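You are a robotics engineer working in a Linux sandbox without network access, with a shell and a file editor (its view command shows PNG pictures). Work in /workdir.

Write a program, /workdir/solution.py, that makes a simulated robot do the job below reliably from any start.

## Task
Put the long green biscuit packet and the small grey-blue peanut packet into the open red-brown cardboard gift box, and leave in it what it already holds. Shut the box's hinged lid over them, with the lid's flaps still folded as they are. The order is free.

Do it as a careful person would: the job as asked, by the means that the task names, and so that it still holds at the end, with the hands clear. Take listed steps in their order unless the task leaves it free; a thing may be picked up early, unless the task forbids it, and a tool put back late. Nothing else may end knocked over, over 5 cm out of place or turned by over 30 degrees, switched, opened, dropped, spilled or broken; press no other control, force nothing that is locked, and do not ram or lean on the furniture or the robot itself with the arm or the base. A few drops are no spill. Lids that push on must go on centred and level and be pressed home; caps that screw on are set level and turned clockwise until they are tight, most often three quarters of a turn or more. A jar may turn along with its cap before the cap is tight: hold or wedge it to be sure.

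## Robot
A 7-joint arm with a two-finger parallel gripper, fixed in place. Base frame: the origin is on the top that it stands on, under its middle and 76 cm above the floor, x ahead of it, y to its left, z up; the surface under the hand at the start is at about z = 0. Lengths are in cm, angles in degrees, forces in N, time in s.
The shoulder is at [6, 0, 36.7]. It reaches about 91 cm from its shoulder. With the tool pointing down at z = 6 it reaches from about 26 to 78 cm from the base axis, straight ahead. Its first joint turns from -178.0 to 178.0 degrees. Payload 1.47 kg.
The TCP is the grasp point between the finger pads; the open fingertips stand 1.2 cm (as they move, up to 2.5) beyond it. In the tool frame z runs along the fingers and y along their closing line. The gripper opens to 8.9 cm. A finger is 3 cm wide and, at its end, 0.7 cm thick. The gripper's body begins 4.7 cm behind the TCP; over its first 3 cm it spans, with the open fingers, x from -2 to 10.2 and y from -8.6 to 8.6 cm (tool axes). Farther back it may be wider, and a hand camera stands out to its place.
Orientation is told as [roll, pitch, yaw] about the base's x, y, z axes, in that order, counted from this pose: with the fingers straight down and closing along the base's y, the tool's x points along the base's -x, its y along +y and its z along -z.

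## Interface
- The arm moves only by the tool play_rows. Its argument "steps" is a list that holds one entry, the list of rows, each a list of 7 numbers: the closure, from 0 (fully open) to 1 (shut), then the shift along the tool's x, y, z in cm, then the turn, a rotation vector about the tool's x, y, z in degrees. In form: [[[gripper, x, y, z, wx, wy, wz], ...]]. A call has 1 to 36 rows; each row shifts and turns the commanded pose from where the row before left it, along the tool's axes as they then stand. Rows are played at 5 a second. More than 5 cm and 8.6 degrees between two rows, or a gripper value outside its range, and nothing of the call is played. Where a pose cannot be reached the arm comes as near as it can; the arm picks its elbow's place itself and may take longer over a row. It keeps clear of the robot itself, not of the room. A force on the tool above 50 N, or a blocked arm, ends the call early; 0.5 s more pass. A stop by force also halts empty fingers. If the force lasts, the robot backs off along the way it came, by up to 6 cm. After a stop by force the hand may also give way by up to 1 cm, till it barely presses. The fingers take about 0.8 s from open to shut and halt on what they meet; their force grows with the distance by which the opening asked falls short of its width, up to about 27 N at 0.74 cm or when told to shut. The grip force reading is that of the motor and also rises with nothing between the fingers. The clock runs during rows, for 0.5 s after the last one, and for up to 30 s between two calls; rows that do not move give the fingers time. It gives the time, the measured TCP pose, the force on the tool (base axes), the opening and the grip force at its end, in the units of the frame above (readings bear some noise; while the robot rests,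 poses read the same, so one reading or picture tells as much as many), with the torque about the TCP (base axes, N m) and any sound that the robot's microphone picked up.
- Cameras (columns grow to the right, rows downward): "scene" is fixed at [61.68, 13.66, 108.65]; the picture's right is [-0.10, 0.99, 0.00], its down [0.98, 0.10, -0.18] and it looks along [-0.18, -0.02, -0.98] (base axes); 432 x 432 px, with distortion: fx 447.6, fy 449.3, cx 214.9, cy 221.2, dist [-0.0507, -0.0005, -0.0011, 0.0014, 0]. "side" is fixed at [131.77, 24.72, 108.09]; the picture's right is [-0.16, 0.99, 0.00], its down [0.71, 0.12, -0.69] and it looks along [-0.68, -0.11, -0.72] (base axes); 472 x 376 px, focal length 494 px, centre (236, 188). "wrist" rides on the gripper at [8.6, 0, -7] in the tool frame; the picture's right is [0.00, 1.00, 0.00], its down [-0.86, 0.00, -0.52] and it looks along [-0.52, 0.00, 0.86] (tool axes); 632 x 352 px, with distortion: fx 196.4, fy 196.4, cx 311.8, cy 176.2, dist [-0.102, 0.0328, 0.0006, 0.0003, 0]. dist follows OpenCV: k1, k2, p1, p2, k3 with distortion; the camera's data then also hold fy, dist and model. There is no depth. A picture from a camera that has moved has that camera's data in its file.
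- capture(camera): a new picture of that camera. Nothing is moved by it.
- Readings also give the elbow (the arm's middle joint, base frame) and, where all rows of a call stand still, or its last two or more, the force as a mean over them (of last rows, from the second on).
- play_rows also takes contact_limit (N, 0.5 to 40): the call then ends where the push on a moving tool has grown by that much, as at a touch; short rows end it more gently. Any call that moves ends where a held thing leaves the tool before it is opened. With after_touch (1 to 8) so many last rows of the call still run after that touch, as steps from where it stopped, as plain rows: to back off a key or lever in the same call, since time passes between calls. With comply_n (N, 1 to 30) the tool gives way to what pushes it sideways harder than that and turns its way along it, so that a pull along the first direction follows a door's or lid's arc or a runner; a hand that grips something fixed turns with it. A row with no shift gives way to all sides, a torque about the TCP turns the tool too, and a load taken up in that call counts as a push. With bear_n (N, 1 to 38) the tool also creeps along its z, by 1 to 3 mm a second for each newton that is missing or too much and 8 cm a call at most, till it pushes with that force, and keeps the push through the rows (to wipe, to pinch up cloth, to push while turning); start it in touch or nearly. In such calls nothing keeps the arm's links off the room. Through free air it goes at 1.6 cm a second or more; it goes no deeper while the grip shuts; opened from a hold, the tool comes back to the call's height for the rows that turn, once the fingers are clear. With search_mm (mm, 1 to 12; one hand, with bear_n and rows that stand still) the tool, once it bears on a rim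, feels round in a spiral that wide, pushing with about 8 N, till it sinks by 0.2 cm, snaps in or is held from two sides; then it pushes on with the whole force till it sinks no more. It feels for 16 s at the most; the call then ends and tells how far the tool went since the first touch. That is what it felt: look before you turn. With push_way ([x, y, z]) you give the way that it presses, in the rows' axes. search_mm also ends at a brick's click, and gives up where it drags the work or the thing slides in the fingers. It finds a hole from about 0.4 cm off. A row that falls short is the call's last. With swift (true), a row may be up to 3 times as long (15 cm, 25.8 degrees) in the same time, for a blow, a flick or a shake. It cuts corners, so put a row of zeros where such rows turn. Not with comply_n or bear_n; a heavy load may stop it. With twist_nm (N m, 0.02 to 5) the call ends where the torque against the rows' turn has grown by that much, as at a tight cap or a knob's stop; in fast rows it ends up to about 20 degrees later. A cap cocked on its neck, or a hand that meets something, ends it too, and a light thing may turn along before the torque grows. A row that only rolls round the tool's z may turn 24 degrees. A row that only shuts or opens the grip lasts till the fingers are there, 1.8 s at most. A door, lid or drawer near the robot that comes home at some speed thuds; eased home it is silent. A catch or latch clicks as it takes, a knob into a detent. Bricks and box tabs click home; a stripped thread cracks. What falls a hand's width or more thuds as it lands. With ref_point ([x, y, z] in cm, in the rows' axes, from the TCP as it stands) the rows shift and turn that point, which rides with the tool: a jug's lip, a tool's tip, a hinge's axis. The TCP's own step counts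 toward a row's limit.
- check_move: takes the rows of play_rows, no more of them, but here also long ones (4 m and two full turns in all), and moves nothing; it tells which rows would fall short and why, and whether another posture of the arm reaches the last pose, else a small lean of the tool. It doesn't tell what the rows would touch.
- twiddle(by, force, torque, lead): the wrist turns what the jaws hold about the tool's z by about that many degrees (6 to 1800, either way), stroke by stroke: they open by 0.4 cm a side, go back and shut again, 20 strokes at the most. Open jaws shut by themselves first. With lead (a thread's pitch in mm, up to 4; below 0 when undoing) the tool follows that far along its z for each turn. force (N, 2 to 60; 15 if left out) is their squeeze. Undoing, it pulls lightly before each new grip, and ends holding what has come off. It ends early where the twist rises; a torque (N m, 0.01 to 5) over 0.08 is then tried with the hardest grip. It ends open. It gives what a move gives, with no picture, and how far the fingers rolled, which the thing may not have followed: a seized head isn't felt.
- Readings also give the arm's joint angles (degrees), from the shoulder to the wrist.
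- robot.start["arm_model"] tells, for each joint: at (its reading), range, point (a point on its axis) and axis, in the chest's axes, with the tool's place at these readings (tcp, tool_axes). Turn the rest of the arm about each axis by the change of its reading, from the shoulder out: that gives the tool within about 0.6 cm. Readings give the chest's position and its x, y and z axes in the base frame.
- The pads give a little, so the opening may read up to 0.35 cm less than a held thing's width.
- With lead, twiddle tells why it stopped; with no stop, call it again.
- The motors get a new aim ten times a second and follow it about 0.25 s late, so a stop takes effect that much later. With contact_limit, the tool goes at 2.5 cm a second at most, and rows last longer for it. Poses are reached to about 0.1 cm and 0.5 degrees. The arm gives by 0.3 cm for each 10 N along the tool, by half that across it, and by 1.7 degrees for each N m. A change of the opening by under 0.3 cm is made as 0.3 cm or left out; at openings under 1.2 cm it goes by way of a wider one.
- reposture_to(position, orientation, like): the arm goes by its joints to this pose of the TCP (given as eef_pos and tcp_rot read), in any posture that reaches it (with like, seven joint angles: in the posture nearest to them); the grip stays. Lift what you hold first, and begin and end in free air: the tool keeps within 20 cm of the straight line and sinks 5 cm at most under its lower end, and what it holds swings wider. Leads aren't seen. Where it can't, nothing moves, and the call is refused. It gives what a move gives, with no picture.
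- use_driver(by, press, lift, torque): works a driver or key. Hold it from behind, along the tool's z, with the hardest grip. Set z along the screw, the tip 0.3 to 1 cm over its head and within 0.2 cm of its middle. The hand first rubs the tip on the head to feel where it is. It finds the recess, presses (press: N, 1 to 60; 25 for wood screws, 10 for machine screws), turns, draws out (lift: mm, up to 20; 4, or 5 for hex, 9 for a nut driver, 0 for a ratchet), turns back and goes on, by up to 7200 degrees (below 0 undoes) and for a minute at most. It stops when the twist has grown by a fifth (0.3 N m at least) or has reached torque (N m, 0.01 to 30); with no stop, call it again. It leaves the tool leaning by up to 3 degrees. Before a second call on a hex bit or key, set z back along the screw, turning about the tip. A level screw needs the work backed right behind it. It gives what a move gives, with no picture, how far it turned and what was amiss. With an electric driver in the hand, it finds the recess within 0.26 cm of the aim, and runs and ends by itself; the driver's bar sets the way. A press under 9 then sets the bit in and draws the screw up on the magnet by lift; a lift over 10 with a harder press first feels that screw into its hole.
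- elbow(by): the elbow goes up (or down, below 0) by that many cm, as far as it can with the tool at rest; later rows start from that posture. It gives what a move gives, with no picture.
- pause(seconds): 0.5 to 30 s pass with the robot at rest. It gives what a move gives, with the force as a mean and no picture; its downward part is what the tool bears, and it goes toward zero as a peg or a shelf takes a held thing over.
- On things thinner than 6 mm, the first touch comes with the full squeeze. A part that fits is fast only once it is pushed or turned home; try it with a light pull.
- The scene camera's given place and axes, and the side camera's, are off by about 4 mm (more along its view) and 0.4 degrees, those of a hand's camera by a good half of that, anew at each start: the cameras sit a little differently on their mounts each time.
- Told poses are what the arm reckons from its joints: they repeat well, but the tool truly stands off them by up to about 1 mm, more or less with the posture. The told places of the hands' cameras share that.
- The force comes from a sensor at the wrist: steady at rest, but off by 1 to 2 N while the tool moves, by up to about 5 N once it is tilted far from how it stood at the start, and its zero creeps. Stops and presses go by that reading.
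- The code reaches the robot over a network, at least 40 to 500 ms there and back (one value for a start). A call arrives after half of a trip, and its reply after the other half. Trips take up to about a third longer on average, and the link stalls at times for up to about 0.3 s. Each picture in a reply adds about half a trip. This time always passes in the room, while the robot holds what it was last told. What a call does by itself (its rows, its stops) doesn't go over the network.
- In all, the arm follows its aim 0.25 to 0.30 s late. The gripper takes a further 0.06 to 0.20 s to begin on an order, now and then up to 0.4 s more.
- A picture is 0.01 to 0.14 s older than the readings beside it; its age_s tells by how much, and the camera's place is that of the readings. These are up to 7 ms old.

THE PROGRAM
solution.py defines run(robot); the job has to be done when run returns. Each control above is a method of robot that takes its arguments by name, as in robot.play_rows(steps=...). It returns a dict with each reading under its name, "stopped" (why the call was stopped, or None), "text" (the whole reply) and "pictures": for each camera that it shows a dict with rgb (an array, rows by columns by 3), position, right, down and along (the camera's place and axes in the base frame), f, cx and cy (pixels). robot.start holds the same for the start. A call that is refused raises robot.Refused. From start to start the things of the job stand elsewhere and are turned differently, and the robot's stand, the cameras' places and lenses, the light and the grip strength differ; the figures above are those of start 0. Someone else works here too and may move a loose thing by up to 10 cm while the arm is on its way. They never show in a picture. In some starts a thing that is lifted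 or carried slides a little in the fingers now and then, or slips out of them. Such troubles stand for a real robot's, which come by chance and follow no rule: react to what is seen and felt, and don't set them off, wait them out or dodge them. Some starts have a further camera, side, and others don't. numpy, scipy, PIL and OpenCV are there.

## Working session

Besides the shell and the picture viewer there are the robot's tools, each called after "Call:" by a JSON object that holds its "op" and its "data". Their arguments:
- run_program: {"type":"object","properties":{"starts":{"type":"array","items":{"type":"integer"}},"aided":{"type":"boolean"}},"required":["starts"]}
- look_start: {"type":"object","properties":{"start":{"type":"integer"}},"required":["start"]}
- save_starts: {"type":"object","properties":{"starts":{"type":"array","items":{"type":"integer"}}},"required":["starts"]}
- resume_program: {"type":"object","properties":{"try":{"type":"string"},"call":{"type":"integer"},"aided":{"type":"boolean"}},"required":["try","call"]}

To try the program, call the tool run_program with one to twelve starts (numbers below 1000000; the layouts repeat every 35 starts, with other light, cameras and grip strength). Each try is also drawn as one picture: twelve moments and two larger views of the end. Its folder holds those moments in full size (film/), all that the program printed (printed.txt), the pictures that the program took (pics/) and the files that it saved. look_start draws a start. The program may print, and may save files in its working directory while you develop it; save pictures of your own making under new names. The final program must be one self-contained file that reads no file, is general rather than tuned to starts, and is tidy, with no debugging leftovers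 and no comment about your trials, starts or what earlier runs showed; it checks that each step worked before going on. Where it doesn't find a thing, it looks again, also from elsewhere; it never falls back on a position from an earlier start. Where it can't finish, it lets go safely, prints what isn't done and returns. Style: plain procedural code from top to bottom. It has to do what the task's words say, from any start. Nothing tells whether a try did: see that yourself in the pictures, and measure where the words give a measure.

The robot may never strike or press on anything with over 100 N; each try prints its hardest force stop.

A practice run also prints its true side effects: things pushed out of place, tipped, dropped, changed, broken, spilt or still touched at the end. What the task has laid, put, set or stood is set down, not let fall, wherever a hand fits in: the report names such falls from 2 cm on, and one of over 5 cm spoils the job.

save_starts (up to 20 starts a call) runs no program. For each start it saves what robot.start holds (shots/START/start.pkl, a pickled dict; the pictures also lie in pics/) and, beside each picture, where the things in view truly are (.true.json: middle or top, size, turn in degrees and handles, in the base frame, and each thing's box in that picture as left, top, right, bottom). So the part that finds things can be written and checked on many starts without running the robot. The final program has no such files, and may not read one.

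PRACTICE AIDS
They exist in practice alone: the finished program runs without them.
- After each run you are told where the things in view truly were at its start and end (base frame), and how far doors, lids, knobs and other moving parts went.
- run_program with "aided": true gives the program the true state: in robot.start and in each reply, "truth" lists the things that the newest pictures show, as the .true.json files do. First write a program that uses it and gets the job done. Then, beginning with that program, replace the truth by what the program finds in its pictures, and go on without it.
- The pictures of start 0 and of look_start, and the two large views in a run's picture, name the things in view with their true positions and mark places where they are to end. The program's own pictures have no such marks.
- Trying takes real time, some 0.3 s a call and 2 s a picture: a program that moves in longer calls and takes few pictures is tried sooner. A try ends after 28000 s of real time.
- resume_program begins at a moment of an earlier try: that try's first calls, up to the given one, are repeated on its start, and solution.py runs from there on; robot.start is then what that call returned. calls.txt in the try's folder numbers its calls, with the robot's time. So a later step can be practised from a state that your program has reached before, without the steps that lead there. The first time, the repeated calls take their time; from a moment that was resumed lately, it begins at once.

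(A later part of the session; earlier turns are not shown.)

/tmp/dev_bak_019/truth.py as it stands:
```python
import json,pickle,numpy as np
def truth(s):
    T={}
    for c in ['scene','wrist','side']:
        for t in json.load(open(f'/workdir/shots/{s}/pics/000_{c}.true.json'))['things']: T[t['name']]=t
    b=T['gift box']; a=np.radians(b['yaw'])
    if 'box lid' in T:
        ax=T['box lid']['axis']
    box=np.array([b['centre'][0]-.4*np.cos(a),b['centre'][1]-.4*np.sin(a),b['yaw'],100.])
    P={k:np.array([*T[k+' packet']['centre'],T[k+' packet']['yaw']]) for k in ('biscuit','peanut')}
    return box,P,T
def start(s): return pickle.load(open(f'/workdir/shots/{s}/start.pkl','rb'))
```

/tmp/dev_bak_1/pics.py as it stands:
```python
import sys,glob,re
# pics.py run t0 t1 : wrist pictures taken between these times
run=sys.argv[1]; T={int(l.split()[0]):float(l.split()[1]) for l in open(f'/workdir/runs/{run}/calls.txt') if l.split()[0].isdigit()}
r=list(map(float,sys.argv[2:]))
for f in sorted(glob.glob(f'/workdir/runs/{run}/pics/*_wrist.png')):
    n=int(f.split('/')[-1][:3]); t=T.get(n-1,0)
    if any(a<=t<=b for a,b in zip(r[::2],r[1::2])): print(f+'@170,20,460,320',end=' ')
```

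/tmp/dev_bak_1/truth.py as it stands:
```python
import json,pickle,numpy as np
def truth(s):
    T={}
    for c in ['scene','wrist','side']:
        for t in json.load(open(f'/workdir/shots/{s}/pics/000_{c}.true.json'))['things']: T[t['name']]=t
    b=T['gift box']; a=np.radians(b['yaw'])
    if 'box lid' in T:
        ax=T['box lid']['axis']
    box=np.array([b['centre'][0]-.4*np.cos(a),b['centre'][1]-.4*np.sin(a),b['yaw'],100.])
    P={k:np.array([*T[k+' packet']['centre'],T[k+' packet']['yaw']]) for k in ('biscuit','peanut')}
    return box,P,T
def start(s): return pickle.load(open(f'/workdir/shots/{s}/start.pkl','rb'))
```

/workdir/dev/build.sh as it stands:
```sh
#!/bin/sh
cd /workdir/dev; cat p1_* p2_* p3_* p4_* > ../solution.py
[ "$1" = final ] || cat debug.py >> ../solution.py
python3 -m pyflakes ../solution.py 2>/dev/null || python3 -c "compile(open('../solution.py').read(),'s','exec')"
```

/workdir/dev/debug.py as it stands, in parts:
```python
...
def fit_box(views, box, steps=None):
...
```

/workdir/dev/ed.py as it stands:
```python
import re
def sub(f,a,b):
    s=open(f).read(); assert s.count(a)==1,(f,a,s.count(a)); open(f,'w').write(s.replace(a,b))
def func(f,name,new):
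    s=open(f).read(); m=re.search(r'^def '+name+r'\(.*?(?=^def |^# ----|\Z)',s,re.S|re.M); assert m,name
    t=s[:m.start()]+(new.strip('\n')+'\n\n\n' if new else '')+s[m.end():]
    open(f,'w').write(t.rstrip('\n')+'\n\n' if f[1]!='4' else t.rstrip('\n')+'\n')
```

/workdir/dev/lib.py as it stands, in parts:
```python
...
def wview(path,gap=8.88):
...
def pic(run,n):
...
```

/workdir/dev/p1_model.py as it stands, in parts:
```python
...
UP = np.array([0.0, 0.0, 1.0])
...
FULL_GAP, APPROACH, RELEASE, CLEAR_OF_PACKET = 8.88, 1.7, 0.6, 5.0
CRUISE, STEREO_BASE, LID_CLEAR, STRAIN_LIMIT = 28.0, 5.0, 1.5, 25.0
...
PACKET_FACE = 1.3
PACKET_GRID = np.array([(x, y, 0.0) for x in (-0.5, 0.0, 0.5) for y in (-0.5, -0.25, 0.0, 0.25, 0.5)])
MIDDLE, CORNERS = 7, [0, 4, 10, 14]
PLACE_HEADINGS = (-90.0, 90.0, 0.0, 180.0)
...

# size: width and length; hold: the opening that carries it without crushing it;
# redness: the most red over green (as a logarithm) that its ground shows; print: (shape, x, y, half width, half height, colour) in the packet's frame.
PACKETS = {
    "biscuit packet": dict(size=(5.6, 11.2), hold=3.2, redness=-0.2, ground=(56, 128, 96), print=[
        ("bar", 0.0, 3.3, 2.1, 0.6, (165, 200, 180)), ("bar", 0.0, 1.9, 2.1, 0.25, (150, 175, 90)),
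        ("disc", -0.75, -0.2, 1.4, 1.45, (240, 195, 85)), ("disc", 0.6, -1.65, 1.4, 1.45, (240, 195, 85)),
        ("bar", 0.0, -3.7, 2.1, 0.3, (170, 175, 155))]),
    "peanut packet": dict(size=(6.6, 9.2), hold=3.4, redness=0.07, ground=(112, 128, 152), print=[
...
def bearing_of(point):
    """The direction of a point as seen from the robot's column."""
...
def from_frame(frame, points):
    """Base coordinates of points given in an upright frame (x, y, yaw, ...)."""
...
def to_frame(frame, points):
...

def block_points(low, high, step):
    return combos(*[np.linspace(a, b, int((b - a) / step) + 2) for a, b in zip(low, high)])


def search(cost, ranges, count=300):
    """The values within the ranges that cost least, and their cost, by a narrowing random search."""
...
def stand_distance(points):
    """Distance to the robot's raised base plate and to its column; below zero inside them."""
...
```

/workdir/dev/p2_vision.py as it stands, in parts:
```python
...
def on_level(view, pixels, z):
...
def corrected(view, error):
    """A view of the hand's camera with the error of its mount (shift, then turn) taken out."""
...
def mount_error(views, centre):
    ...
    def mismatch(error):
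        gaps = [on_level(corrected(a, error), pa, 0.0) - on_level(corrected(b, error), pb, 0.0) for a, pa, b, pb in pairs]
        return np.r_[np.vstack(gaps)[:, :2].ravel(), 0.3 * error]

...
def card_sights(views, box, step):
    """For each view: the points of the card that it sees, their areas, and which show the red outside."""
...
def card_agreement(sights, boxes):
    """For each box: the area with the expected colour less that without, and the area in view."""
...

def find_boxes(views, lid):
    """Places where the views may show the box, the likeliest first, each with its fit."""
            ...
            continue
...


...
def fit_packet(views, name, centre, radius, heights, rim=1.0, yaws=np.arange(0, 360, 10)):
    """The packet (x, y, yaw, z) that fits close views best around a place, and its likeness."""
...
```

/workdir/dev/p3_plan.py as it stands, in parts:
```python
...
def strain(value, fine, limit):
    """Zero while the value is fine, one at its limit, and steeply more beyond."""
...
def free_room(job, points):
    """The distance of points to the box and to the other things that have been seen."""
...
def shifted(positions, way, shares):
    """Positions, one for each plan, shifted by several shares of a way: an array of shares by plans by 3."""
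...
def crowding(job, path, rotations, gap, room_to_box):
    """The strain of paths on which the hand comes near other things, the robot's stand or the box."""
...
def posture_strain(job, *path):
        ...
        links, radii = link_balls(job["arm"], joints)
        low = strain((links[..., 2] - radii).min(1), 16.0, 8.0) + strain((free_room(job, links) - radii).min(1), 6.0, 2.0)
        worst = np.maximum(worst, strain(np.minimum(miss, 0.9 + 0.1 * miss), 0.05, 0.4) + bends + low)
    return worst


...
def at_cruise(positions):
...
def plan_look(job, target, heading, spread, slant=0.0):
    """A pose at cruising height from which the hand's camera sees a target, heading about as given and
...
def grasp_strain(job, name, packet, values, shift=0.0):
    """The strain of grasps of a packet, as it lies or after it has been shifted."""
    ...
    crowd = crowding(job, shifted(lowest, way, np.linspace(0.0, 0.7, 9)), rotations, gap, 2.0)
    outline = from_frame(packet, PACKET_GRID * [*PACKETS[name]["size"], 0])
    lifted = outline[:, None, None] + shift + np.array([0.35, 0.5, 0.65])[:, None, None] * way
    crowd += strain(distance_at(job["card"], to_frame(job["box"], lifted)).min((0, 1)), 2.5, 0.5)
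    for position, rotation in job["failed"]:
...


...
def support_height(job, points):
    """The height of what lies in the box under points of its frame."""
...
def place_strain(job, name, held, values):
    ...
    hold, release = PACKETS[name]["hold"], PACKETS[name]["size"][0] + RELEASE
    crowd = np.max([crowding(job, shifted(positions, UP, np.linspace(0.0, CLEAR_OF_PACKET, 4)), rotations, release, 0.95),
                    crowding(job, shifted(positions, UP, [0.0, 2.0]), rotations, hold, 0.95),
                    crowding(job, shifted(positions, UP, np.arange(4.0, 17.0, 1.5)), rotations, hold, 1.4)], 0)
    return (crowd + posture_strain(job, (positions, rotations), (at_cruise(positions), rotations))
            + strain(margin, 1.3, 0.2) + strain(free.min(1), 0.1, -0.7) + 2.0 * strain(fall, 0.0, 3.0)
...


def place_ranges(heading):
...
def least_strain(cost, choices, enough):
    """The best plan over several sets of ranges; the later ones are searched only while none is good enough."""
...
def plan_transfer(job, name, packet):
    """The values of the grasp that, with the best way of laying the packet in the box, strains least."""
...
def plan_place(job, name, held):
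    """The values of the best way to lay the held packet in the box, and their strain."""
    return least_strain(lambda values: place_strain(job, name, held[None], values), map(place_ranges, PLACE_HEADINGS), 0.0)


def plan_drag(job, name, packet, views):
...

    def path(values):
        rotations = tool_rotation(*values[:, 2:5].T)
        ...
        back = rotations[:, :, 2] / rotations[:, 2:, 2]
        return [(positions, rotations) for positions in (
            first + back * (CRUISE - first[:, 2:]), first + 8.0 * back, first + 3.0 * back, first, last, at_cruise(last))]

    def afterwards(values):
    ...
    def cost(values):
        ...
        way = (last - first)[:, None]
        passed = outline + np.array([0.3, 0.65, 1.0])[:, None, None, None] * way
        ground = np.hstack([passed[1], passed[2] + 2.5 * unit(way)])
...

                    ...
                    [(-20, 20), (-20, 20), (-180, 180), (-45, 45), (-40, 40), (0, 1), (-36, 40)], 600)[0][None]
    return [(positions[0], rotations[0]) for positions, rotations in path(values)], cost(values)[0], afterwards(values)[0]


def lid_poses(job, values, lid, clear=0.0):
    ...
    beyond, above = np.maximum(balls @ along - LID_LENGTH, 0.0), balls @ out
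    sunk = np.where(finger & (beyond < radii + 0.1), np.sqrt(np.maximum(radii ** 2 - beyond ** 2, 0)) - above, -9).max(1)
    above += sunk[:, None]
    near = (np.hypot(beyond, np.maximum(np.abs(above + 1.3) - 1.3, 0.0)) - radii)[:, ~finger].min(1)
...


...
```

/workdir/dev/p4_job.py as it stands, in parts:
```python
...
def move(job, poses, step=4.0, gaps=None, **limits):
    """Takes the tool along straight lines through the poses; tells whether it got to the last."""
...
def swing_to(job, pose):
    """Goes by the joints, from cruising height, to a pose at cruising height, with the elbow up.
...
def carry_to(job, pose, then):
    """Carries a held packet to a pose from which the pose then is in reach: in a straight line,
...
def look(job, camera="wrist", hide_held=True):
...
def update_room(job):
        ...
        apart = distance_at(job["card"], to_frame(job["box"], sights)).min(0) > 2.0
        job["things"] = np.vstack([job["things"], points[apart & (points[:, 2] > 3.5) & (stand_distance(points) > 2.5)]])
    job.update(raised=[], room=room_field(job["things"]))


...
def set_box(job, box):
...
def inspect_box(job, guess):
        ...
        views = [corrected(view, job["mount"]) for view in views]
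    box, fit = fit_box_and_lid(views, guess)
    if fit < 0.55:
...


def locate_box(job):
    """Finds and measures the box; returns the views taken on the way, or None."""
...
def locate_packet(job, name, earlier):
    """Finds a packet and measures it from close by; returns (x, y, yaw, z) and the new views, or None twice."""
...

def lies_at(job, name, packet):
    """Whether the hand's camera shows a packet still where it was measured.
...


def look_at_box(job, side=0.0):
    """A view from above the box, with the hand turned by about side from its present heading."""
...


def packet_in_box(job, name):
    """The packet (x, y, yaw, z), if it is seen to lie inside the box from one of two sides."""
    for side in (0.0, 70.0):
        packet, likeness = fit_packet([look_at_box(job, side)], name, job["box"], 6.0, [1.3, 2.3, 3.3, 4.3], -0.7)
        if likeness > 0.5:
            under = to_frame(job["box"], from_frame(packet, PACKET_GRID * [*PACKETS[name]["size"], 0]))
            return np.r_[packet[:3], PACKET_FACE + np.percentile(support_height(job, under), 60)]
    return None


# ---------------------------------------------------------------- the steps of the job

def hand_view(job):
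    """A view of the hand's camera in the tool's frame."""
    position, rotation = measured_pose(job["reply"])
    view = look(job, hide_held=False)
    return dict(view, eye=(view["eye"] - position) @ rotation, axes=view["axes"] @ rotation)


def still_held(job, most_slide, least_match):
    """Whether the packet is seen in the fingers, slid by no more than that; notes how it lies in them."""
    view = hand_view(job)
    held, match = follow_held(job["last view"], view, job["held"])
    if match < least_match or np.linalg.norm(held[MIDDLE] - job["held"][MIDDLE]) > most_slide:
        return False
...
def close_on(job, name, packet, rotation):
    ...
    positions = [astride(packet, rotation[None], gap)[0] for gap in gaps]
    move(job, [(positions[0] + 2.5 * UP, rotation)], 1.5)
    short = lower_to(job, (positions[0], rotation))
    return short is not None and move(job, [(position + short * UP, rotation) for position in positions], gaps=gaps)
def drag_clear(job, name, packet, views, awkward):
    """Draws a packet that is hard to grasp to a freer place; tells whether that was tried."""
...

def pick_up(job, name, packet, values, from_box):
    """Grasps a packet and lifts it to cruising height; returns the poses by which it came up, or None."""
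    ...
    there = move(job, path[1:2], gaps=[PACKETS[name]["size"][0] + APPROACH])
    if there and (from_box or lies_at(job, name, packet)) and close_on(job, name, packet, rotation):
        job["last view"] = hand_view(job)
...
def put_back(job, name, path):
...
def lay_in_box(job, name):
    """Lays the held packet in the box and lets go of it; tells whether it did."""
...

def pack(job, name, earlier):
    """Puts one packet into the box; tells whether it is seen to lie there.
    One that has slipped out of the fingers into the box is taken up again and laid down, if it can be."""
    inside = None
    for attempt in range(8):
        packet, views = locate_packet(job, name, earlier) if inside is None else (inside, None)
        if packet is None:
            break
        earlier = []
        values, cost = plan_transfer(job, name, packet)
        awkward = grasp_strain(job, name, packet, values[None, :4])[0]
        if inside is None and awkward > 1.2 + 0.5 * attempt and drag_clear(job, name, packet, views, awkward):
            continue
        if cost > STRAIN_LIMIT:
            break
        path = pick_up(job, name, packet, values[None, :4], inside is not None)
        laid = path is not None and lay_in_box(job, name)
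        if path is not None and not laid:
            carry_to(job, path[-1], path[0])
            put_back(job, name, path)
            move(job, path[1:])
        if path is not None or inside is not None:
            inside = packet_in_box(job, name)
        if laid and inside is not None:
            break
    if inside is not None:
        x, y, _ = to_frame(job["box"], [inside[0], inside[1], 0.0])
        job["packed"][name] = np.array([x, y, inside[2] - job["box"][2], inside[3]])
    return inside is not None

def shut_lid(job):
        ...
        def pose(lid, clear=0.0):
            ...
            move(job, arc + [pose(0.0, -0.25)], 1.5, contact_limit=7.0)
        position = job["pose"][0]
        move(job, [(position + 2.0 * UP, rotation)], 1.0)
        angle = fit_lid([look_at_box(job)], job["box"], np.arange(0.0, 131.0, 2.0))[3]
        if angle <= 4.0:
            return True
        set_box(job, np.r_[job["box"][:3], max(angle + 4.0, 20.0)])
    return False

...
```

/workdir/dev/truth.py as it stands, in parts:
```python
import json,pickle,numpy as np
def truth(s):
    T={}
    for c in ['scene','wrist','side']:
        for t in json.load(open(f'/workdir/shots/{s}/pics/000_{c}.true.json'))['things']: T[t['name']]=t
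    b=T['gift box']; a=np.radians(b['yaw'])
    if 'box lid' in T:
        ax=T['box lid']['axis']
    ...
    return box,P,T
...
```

```bash
cd /workdir/dev; cat lib.py; cat pics.py; ls ../runs | tail -60 | tr '\n' ' '; grep -h "packet_in_box" ../runs/019*/log.txt ../runs/020*/log.txt ../runs/021*/log.txt | grep -c None; grep -h "packet_in_box" ../runs/019*/log.txt ../runs/020*/log.txt ../runs/021*/log.txt | wc -l; grep -h "^plan_transfer" ../runs/019*/log.txt ../runs/020*/log.txt ../runs/021*/log.txt | sed 's/.*\] \([0-9.]*\)).*/\1/' | sort -n | tr '\n' ' '; ls ../runs/022_start176 ../runs/022_start176/pics | tail -20
```

```text
import sys,os
_d=os.path.dirname(os.path.abspath(__file__))
for _f in sorted(os.listdir(_d)):
    if _f[0]=='p' and _f[1].isdigit(): exec(compile(open(_d+'/'+_f).read(),_f,'exec'))
from truth import *
def start_views(d,cams=('scene','side','wrist')):
    arm=arm_chain(d); c,r=hand_balls(d['finger_gap']); R=turn('xyz',d['tcp_rot'])@TOOL_DOWN
    c=c@R.T+d['eef_pos']; l,lr=link_balls(arm,np.array([d['joint angles']]))
    return [make_view(d['pictures'][k],np.vstack([c,l[0]]),np.r_[r+.15,lr],k=='wrist') for k in cams]
import cam as _cam
_M=np.array([[0,1,0],[-.8561,0,-.5168],[-.5168,0,.8561]])
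def wview(path,gap=8.88):
    c=_cam.load(path); A=np.array([c['right'],c['down'],c['along']]); R=A.T@_M; p=c['position']-R@[8.6,0,-7]
    b,r=hand_balls(gap); v=make_view(c,b@R.T+p,r+.15,True); v['rgb']=c['rgb']; v['p']=p; v['R']=R; return v
def draw_box(v,box):
    im=np.clip(np.exp(v['colour'][...,:1]+np.stack([v['colour'][...,2],0*v['colour'][...,2],v['colour'][...,1]],-1))*(.5+.5*v['valid'][...,None]),0,255).astype('u1')
    im=cv2.resize(im,None,fx=2,fy=2,interpolation=cv2.INTER_CUBIC)
    for P in box_panels(box[3]):
        cv2.polylines(im,[np.int32((pixels_of(v,from_frame(box,P))*2+.5)*16)],True,(0,255,255),1,cv2.LINE_AA,4)
    return im
np.set_printoptions(precision=2,suppress=True,linewidth=200)
def pic(run,n):
    import glob
    return [f for f in sorted(glob.glob(f'/workdir/runs/{run}/pics/*.png')) if '/000_' not in f][n]
def card_img(v): return np.uint8(np.dstack([0.25*v['cloth'],v['card'][...,1],v['card'][...,0]])*200+40*v['valid'][...,None]).clip(0,255)
import sys,glob
# pics.py run crop(0/1) n... : files of the captures with these numbers (#n in the log)
F=[f for f in sorted(glob.glob(f'/workdir/runs/{sys.argv[1]}/pics/*.png')) if '/000_' not in f]
for n in sys.argv[3:]: print(F[int(n)]+('@170,20,460,320' if sys.argv[2]=='1' else ''),end=' ')
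015_start122 015_start124 015_start125 015_start126 015_start128 015_start131 015_start133 015_start134 015_start135 016_start108 017_start126 018_start108 018_start126 018_start134 019_start140 019_start141 019_start142 019_start143 019_start144 019_start145 019_start146 019_start147 019_start148 019_start149 019_start150 019_start151 020_start152 020_start153 020_start154 020_start155 020_start156 020_start157 020_start158 020_start159 020_start160 020_start161 020_start162 020_start163 021_start164 021_start165 021_start166 021_start167 021_start168 021_start169 021_start170 021_start171 021_start172 021_start173 021_start174 022_start175 022_start176 022_start177 022_start180 022_start181 022_start183 022_start185 022_start186 022_start187 022_start188 022_start204 0
69
0.78 0.78 0.78 0.98 1.03 1.07 1.07 1.10 1.11 1.13 1.13 1.13 1.15 1.16 1.17 1.19 1.19 1.19 1.21 1.24 1.26 1.33 1.40 1.47 1.48 1.49 1.55 1.59 1.65 1.69 1.78 1.78 1.79 1.80 1.84 1.85 1.85 1.89 1.89 1.90 1.90 1.90 1.91 1.93 1.93 1.95 1.95 1.96 1.98 1.98 1.99 2.00 2.00 2.06 2.07 2.10 2.11 2.14 2.14 2.31 2.36 2.38 2.54 2.67 2.70 2.76 2.90 2.95 2.99 3.00 3.03 3.06 3.29 3.57 3.65 4.28 4.50 4.72 5.68 5.92 5.98 11.23 11.65 14.92 19.21 21.28 21.49 21.50 21.50 21.89 21.89 22.02 22.26 23.14 61.21 147_wrist.json
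147_wrist.png
148_side.json
148_side.png
150_wrist.json
150_wrist.png
155_wrist.json
155_wrist.png
159_wrist.json
159_wrist.png
160_wrist.json
160_wrist.png
162_wrist.json
162_wrist.png
168_wrist.json
168_wrist.png
170_wrist.json
170_wrist.png
178_wrist.json
178_wrist.png
```

```bash
cd /workdir/dev; cat > t23.py <<'E'
from lib import *
import glob,re
def score(views, box):
    sights = [(view, points, areas * 900 / ((to_frame(box, view["eye"]) - points) ** 2).sum(1), outside) for view, points, areas, outside in card_sights(views, box, 0.35)]
    return card_agreement(sights, box[None])[0][0]
for d in sorted(glob.glob('../runs/02[12]*')):
    L=[l for l in open(d+'/log.txt') if l.startswith('fit_lid')]
    if not L: continue
    box=np.array(re.search(r'\[([^\]]*)\]',L[-1]).group(1).split(),float)
    v=wview(pic(os.path.basename(d),-1),0.0)
    A=[0,2,4,6,8,10,15,20,30,40,50,60,80,100]
    s=[score([v],np.r_[box[:3],a]) for a in A]
    print(d[-12:],to_frame(box,v['eye']).round(0),np.round(s).astype(int), A[np.argmax(s)])
E
python3 t23.py; tail -5 ../runs/022_start176/printed.txt; ls ../runs/022_start176
```

```text
021_start164 [ 0.  2. 37.] [ 194  193  193  193  192  191  191  188  188  179  154  119   26 -145] 0
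021_start165 [ 0. -3. 37.] [ 205  204  204  204  203  202  200  193  179  156  121   78  -70 -100] 0
021_start166 [ 7. -4. 37.] [185 186 187 186 184 182 176 171 155 134 105  69 -78 -84] 4
021_start167 [-0.  2. 37.] [ 208  210  211  211  210  208  204  201  193  171  144  109   19 -158] 6
021_start168 [-1. -5. 36.] [ 205  205  204  202  201  200  196  190  171  140  101   57 -100 -106] 2
021_start170 [ 0.  2. 37.] [ 201  203  205  204  202  202  198  195  190  169  140  105   20 -136] 4
021_start171 [-0.  2. 37.] [ 196  198  200  201  202  202  200  196  185  164  136  101   15 -155] 8
021_start172 [ 0. -3. 37.] [ 198  200  203  205  206  207  203  197  184  160  127   85  -74 -113] 10
021_start173 [ 0.  2. 37.] [ 204  206  206  204  202  201  197  195  189  171  143  109   17 -145] 4
021_start174 [ 0. -3. 37.] [ 200  202  202  203  203  203  203  196  182  158  125   85  -66 -111] 10
022_start175 [ 0.  2. 37.] [ 199  197  194  191  190  189  185  182  179  169  143  109   20 -154] 0
022_start176 [ 0. -3. 37.] [159 159 159 160 161 163 168 179 192 203 165 104 -86 -96] 40
022_start177 [ 0. -3. 37.] [ 208  210  212  212  212  210  205  199  186  161  127   83  -69 -112] 6
022_start180 [ 0. -3. 37.] [ 208  210  210  209  207  206  201  195  181  156  120   76  -66 -107] 4
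022_start181 [-1.  2. 37.] [ 200  200  198  195  193  191  189  187  190  181  158  119   22 -143] 0
022_start183 [ 0.  2. 37.] [ 201  203  202  201  200  199  197  194  192  174  147  113   22 -144] 2
022_start185 [-1. -4. 37.] [ 206  207  205  203  201  198  194  189  171  144  107   64 -105 -111] 2
022_start186 [ 1.  2. 37.] [ 204  204  204  202  198  196  193  189  187  169  141  107   15 -140] 2
022_start187 [-1.  2. 37.] [ 200  203  206  208  210  211  210  207  198  179  150  115   24 -143] 10
022_start188 [-1.  2. 37.] [ 201  204  206  205  204  203  200  196  186  166  139  104   13 -147] 4
022_start204 [-1. -4. 37.] [ 208  207  205  205  203  201  197  193  177  151  117   74  -93 -108] 0
box again 410.9
reposture refused 429.1 [80.14 -9.82 28.  ]
reposture refused 429.1 [47.64 -5.52 28.  ]
Done: both packets are in the box and its lid is shut.
cpu 256
boxcheck_126.npz
boxcheck_167.npz
boxcheck_206.npz
boxcheck_242.npz
boxcheck_280.npz
boxcheck_315.npz
boxcheck_354.npz
boxcheck_410.npz
boxcheck_446.npz
boxcheck_45.npz
boxcheck_466.npz
calls.txt
film
film.png
log.txt
pics
printed.txt
solution.py
things.npy
```

```bash
cd /workdir/dev; rm -rf /tmp/dev_bak_022; cp -r /workdir/dev /tmp/dev_bak_022; cat > /tmp/e.py <<'E'
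from ed import *
func('p2_vision.py','fit_box_and_lid','''
def fit_lid(views, guess, angles):
    """The same, with that one of the lid angles at which the box covers most of the card in the pictures."""
    def covered(box):
        sights = [(view, points, areas / ((to_frame(box, view["eye"]) - points) ** 2).sum(1), outside)
                  for view, points, areas, outside in card_sights(views, box, 0.35)]
        return card_agreement(sights, box[None])[0][0]

    fits = [fit_box(views, np.r_[guess[:3], lid], (1.2, 0.6, 0.3, 0.15)) for lid in angles]
    return max(fits, key=lambda fit: covered(fit[0]))


def fit_open_box(views, guess):
    """The same, with the lid at the guessed angle unless another one fits clearly better."""
    box, fit = fit_box(views, guess)
    if fit > 0.86:
        return box, fit
    other, other_fit = fit_lid(views, box, np.arange(40.0, 125.0, 4.0))
    return (other, other_fit) if other_fit > fit + 0.1 else (box, fit)


def OLD(): pass
''')
s=open('p2_vision.py').read()
a=s.index('def OLD()'); b=s.index('def find_boxes')
open('p2_vision.py','w').write(s[:a]+s[b:])
sub('p4_job.py','fit_box_and_lid','fit_open_box')
sub('debug.py','fit_box_and_lid','fit_open_box')
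sub('p4_job.py','''    move(job, [(positions[0] + 2.5 * UP, rotation)], 1.5)
''','')
sub('p4_job.py','def pick_up(job, name, packet, values, from_box):','def pick_up(job, name, packet, values):')
sub('p4_job.py','(from_box or lies_at(job, name, packet))','lies_at(job, name, packet)')
func('p4_job.py','pack','''
def pack(job, name, earlier):
    """Puts one packet into the box; tells whether it is seen to lie there."""
    for attempt in range(8):
        packet, views = locate_packet(job, name, earlier if attempt == 0 else [])
        if packet is None:
            return False
        values, cost = plan_transfer(job, name, packet)
        awkward = grasp_strain(job, name, packet, values[None, :4])[0]
        if awkward > 1.2 + 0.5 * attempt and drag_clear(job, name, packet, views, awkward):
            continue
        if cost > STRAIN_LIMIT:
            return False
        path = pick_up(job, name, packet, values[None, :4])
        if path is None:
            continue
        laid = lay_in_box(job, name)
        if not laid:
            carry_to(job, path[-1], path[0])
            put_back(job, name, path)
            move(job, path[1:])
        inside = packet_in_box(job, name)
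        if inside is not None:
            job["packed"][name] = inside
            if not laid:
                print(f"The {name} slipped out of the fingers and fell into the box.")
            return True
    return False
''')
func('p4_job.py','look_at_box','')
func('p4_job.py','packet_in_box','''
def packet_in_box(job, name):
    """The packet (x, y, yaw, z) in the box's frame, if it is seen from above to lie inside the box.
    If it is not, the hand turns aside and looks once more."""
    for side in (0.0, 70.0):
        heading = np.degrees(np.arctan2(job["pose"][1][1, 0], job["pose"][1][0, 0]))
        heading += np.copysign(side, job["reply"]["joint angles"][6])
        swing_to(job, plan_look(job, np.r_[job["box"][:2], 3.0], heading, 60.0))
        packet, likeness = fit_packet([look(job)], name, job["box"], 6.0, [1.3, 2.3, 3.3, 4.3], -0.7)
        if likeness > 0.5:
            points = to_frame(job["box"], outline(name, packet))
            face = PACKET_FACE + np.percentile(support_height(job, points), 60)
            return np.r_[points[MIDDLE, :2], packet[2] - job["box"][2], face]
    return None


def measure_lid(job):
    """The box with the angle at which its lid now stands, as seen from two sides, and how well that fits."""
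    views = []
    for side in (-110.0, 110.0):
        swing_to(job, plan_look(job, np.r_[job["box"][:2], 7.0], bearing_of(job["box"]) + side, 30.0, 30.0))
        views.append(look(job))
    return fit_lid(views, job["box"], np.arange(0.0, 125.0, 4.0))
''')
sub('p1_model.py','''def block_points(''','''def outline(name, packet):
    """A grid of points over the ground on which a packet (x, y, yaw, ...) lies."""
    return from_frame(packet, PACKET_GRID * [*PACKETS[name]["size"], 0])


def block_points(''')
sub('p3_plan.py','''    outline = from_frame(packet, PACKET_GRID * [*PACKETS[name]["size"], 0])
    lifted = outline[:, None, None]''','''    lifted = outline(name, packet)[:, None, None]''')
sub('p3_plan.py','''    outline = from_frame(packet, PACKET_GRID * [*PACKETS[name]["size"], 0])

    def path''','''    def path''')
sub('p3_plan.py','passed = outline +','passed = outline(name, packet) +')
sub('p4_job.py','''        position = job["pose"][0]
        move(job, [(position + 2.0 * UP, rotation)], 1.0)
        angle = fit_lid([look_at_box(job)], job["box"], np.arange(0.0, 131.0, 2.0))[3]
        if angle <= 4.0:
            return True
        set_box(job, np.r_[job["box"][:3], max(angle + 4.0, 20.0)])
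''','''        pressed_home = np.linalg.norm(job["pose"][0] - pose(0.0)[0]) < 1.0
        move(job, [(job["pose"][0] + 2.0 * UP, rotation)], 1.0)
        box, fit = measure_lid(job)
        if fit < 0.55:
            if not locate_box(job):
                return False
        elif box[3] <= (8.0 if pressed_home else 0.0):
            return True
        else:
            set_box(job, np.r_[box[:3], max(box[3] + 4.0, 20.0)])
''')
E
PYTHONPATH=. python3 /tmp/e.py; ./build.sh; sed -n '/^def shut_lid/,/^def run/p' p4_job.py; awk 'length>120{print FILENAME":"FNR": "length}' p*.py
```

```text
def shut_lid(job):
    """Pushes the lid shut from behind with the shut fingers; tells whether it is seen to be shut."""
    for _ in range(3):
        values, cost = plan_lid(job)
        if cost > STRAIN_LIMIT:
            return False

        def pose(lid, clear=0.0):
            (position,), (rotation,), _ = lid_poses(job, values[None], lid, clear)
            return position, rotation

        start, rotation = pose(job["box"][3], LID_CLEAR)
        job["gap"] = 0.0
        if not swing_to(job, (at_cruise(start), rotation)) or box_moved(job):
            if not locate_box(job):
                return False
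            continue
        set_gap(job, 0.0)
        if move(job, [(start, rotation)], 1.5):
            arc = [pose(lid) for lid in np.linspace(job["box"][3], 0.0, 16)]
            move(job, arc + [pose(0.0, -0.25)], 1.5, contact_limit=7.0)
        pressed_home = np.linalg.norm(job["pose"][0] - pose(0.0)[0]) < 1.0
        move(job, [(job["pose"][0] + 2.0 * UP, rotation)], 1.0)
        box, fit = measure_lid(job)
        if fit < 0.55:
            if not locate_box(job):
                return False
        elif box[3] <= (8.0 if pressed_home else 0.0):
            return True
        else:
            set_box(job, np.r_[box[:3], max(box[3] + 4.0, 20.0)])
    return False


def run(robot):
p1_model.py:36: 151
p2_vision.py:96: 122
p3_plan.py:56: 122
p3_plan.py:166: 122
p3_plan.py:201: 123
p3_plan.py:213: 122
p3_plan.py:238: 122
p3_plan.py:253: 121
p4_job.py:132: 121
```

```bash
cd /workdir/dev; cat > /tmp/e.py <<'E'
from ed import *
sub('p1_model.py','''# size: width and length; hold: the opening that carries it without crushing it;
# redness: the most red over green (as a logarithm) that its ground shows; print: (shape, x, y, half width, half height, colour) in the packet's frame.
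''','''# size: width and length; hold: the opening that carries it without crushing it;
# redness: the most red over green (as a logarithm) that its ground shows;
# print: (shape, x, y, half width, half height, colour) in the packet's frame.
''')
sub('p2_vision.py','''        gaps = [on_level(corrected(a, error), pa, 0.0) - on_level(corrected(b, error), pb, 0.0) for a, pa, b, pb in pairs]
''','''        gaps = [on_level(corrected(a, error), in_a, 0.0) - on_level(corrected(b, error), in_b, 0.0)
                for a, in_a, b, in_b in pairs]
''')
sub('p3_plan.py','''        low = strain((links[..., 2] - radii).min(1), 16.0, 8.0) + strain((free_room(job, links) - radii).min(1), 6.0, 2.0)
        worst = np.maximum(worst, strain(np.minimum(miss, 0.9 + 0.1 * miss), 0.05, 0.4) + bends + low)
''','''        low = strain((links[..., 2] - radii).min(1), 16.0, 8.0)
        near = strain((free_room(job, links) - radii).min(1), 6.0, 2.0)
        worst = np.maximum(worst, strain(np.minimum(miss, 0.9 + 0.1 * miss), 0.05, 0.4) + bends + low + near)
''')
sub('p3_plan.py','''    crowd = np.max([crowding(job, shifted(positions, UP, np.linspace(0.0, CLEAR_OF_PACKET, 4)), rotations, release, 0.95),
                    crowding(job, shifted(positions, UP, [0.0, 2.0]), rotations, hold, 0.95),
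                    crowding(job, shifted(positions, UP, np.arange(4.0, 17.0, 1.5)), rotations, hold, 1.4)], 0)
''','''    stages = [(np.linspace(0.0, CLEAR_OF_PACKET, 4), release, 0.95), ([0.0, 2.0], hold, 0.95),
              (np.arange(4.0, 17.0, 1.5), hold, 1.4)]
    crowd = np.max([crowding(job, shifted(positions, UP, heights), rotations, gap, room)
                    for heights, gap, room in stages], 0)
''')
sub('p3_plan.py','''    return least_strain(lambda values: place_strain(job, name, held[None], values), map(place_ranges, PLACE_HEADINGS), 0.0)
''','''    return least_strain(lambda values: place_strain(job, name, held[None], values),
                        [place_ranges(heading) for heading in PLACE_HEADINGS], 0.0)
''')
sub('p3_plan.py','''        return [(positions, rotations) for positions in (
            first + back * (CRUISE - first[:, 2:]), first + 8.0 * back, first + 3.0 * back, first, last, at_cruise(last))]
''','''        top = first + back * (CRUISE - first[:, 2:])
        return [(positions, rotations)
                for positions in (top, first + 8.0 * back, first + 3.0 * back, first, last, at_cruise(last))]
''')
sub('p3_plan.py','''    return [(positions[0], rotations[0]) for positions, rotations in path(values)], cost(values)[0], afterwards(values)[0]
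''','''    poses = [(positions[0], rotations[0]) for positions, rotations in path(values)]
    return poses, cost(values)[0], afterwards(values)[0]
''')
sub('p3_plan.py','''    sunk = np.where(finger & (beyond < radii + 0.1), np.sqrt(np.maximum(radii ** 2 - beyond ** 2, 0)) - above, -9).max(1)
''','''    depths = np.sqrt(np.maximum(radii ** 2 - beyond ** 2, 0.0)) - above
    sunk = np.where(finger & (beyond < radii + 0.1), depths, -9.0).max(1)
''')
sub('p4_job.py','''        job["things"] = np.vstack([job["things"], points[apart & (points[:, 2] > 3.5) & (stand_distance(points) > 2.5)]])
''','''        apart &= (points[:, 2] > 3.5) & (stand_distance(points) > 2.5)
        job["things"] = np.vstack([job["things"], points[apart]])
''')
E
PYTHONPATH=. python3 /tmp/e.py; ./build.sh; awk 'length>120{print FILENAME":"FNR": "length}' p*.py; python3 - <<'E'
for l in (3,7,9,14,17,19,20,21,23,24,26,27,28,29,30): print(210+l,end=' ')
E
```

```text
213 217 219 224 227 229 230 231 233 234 236 237 238 239 240 
```

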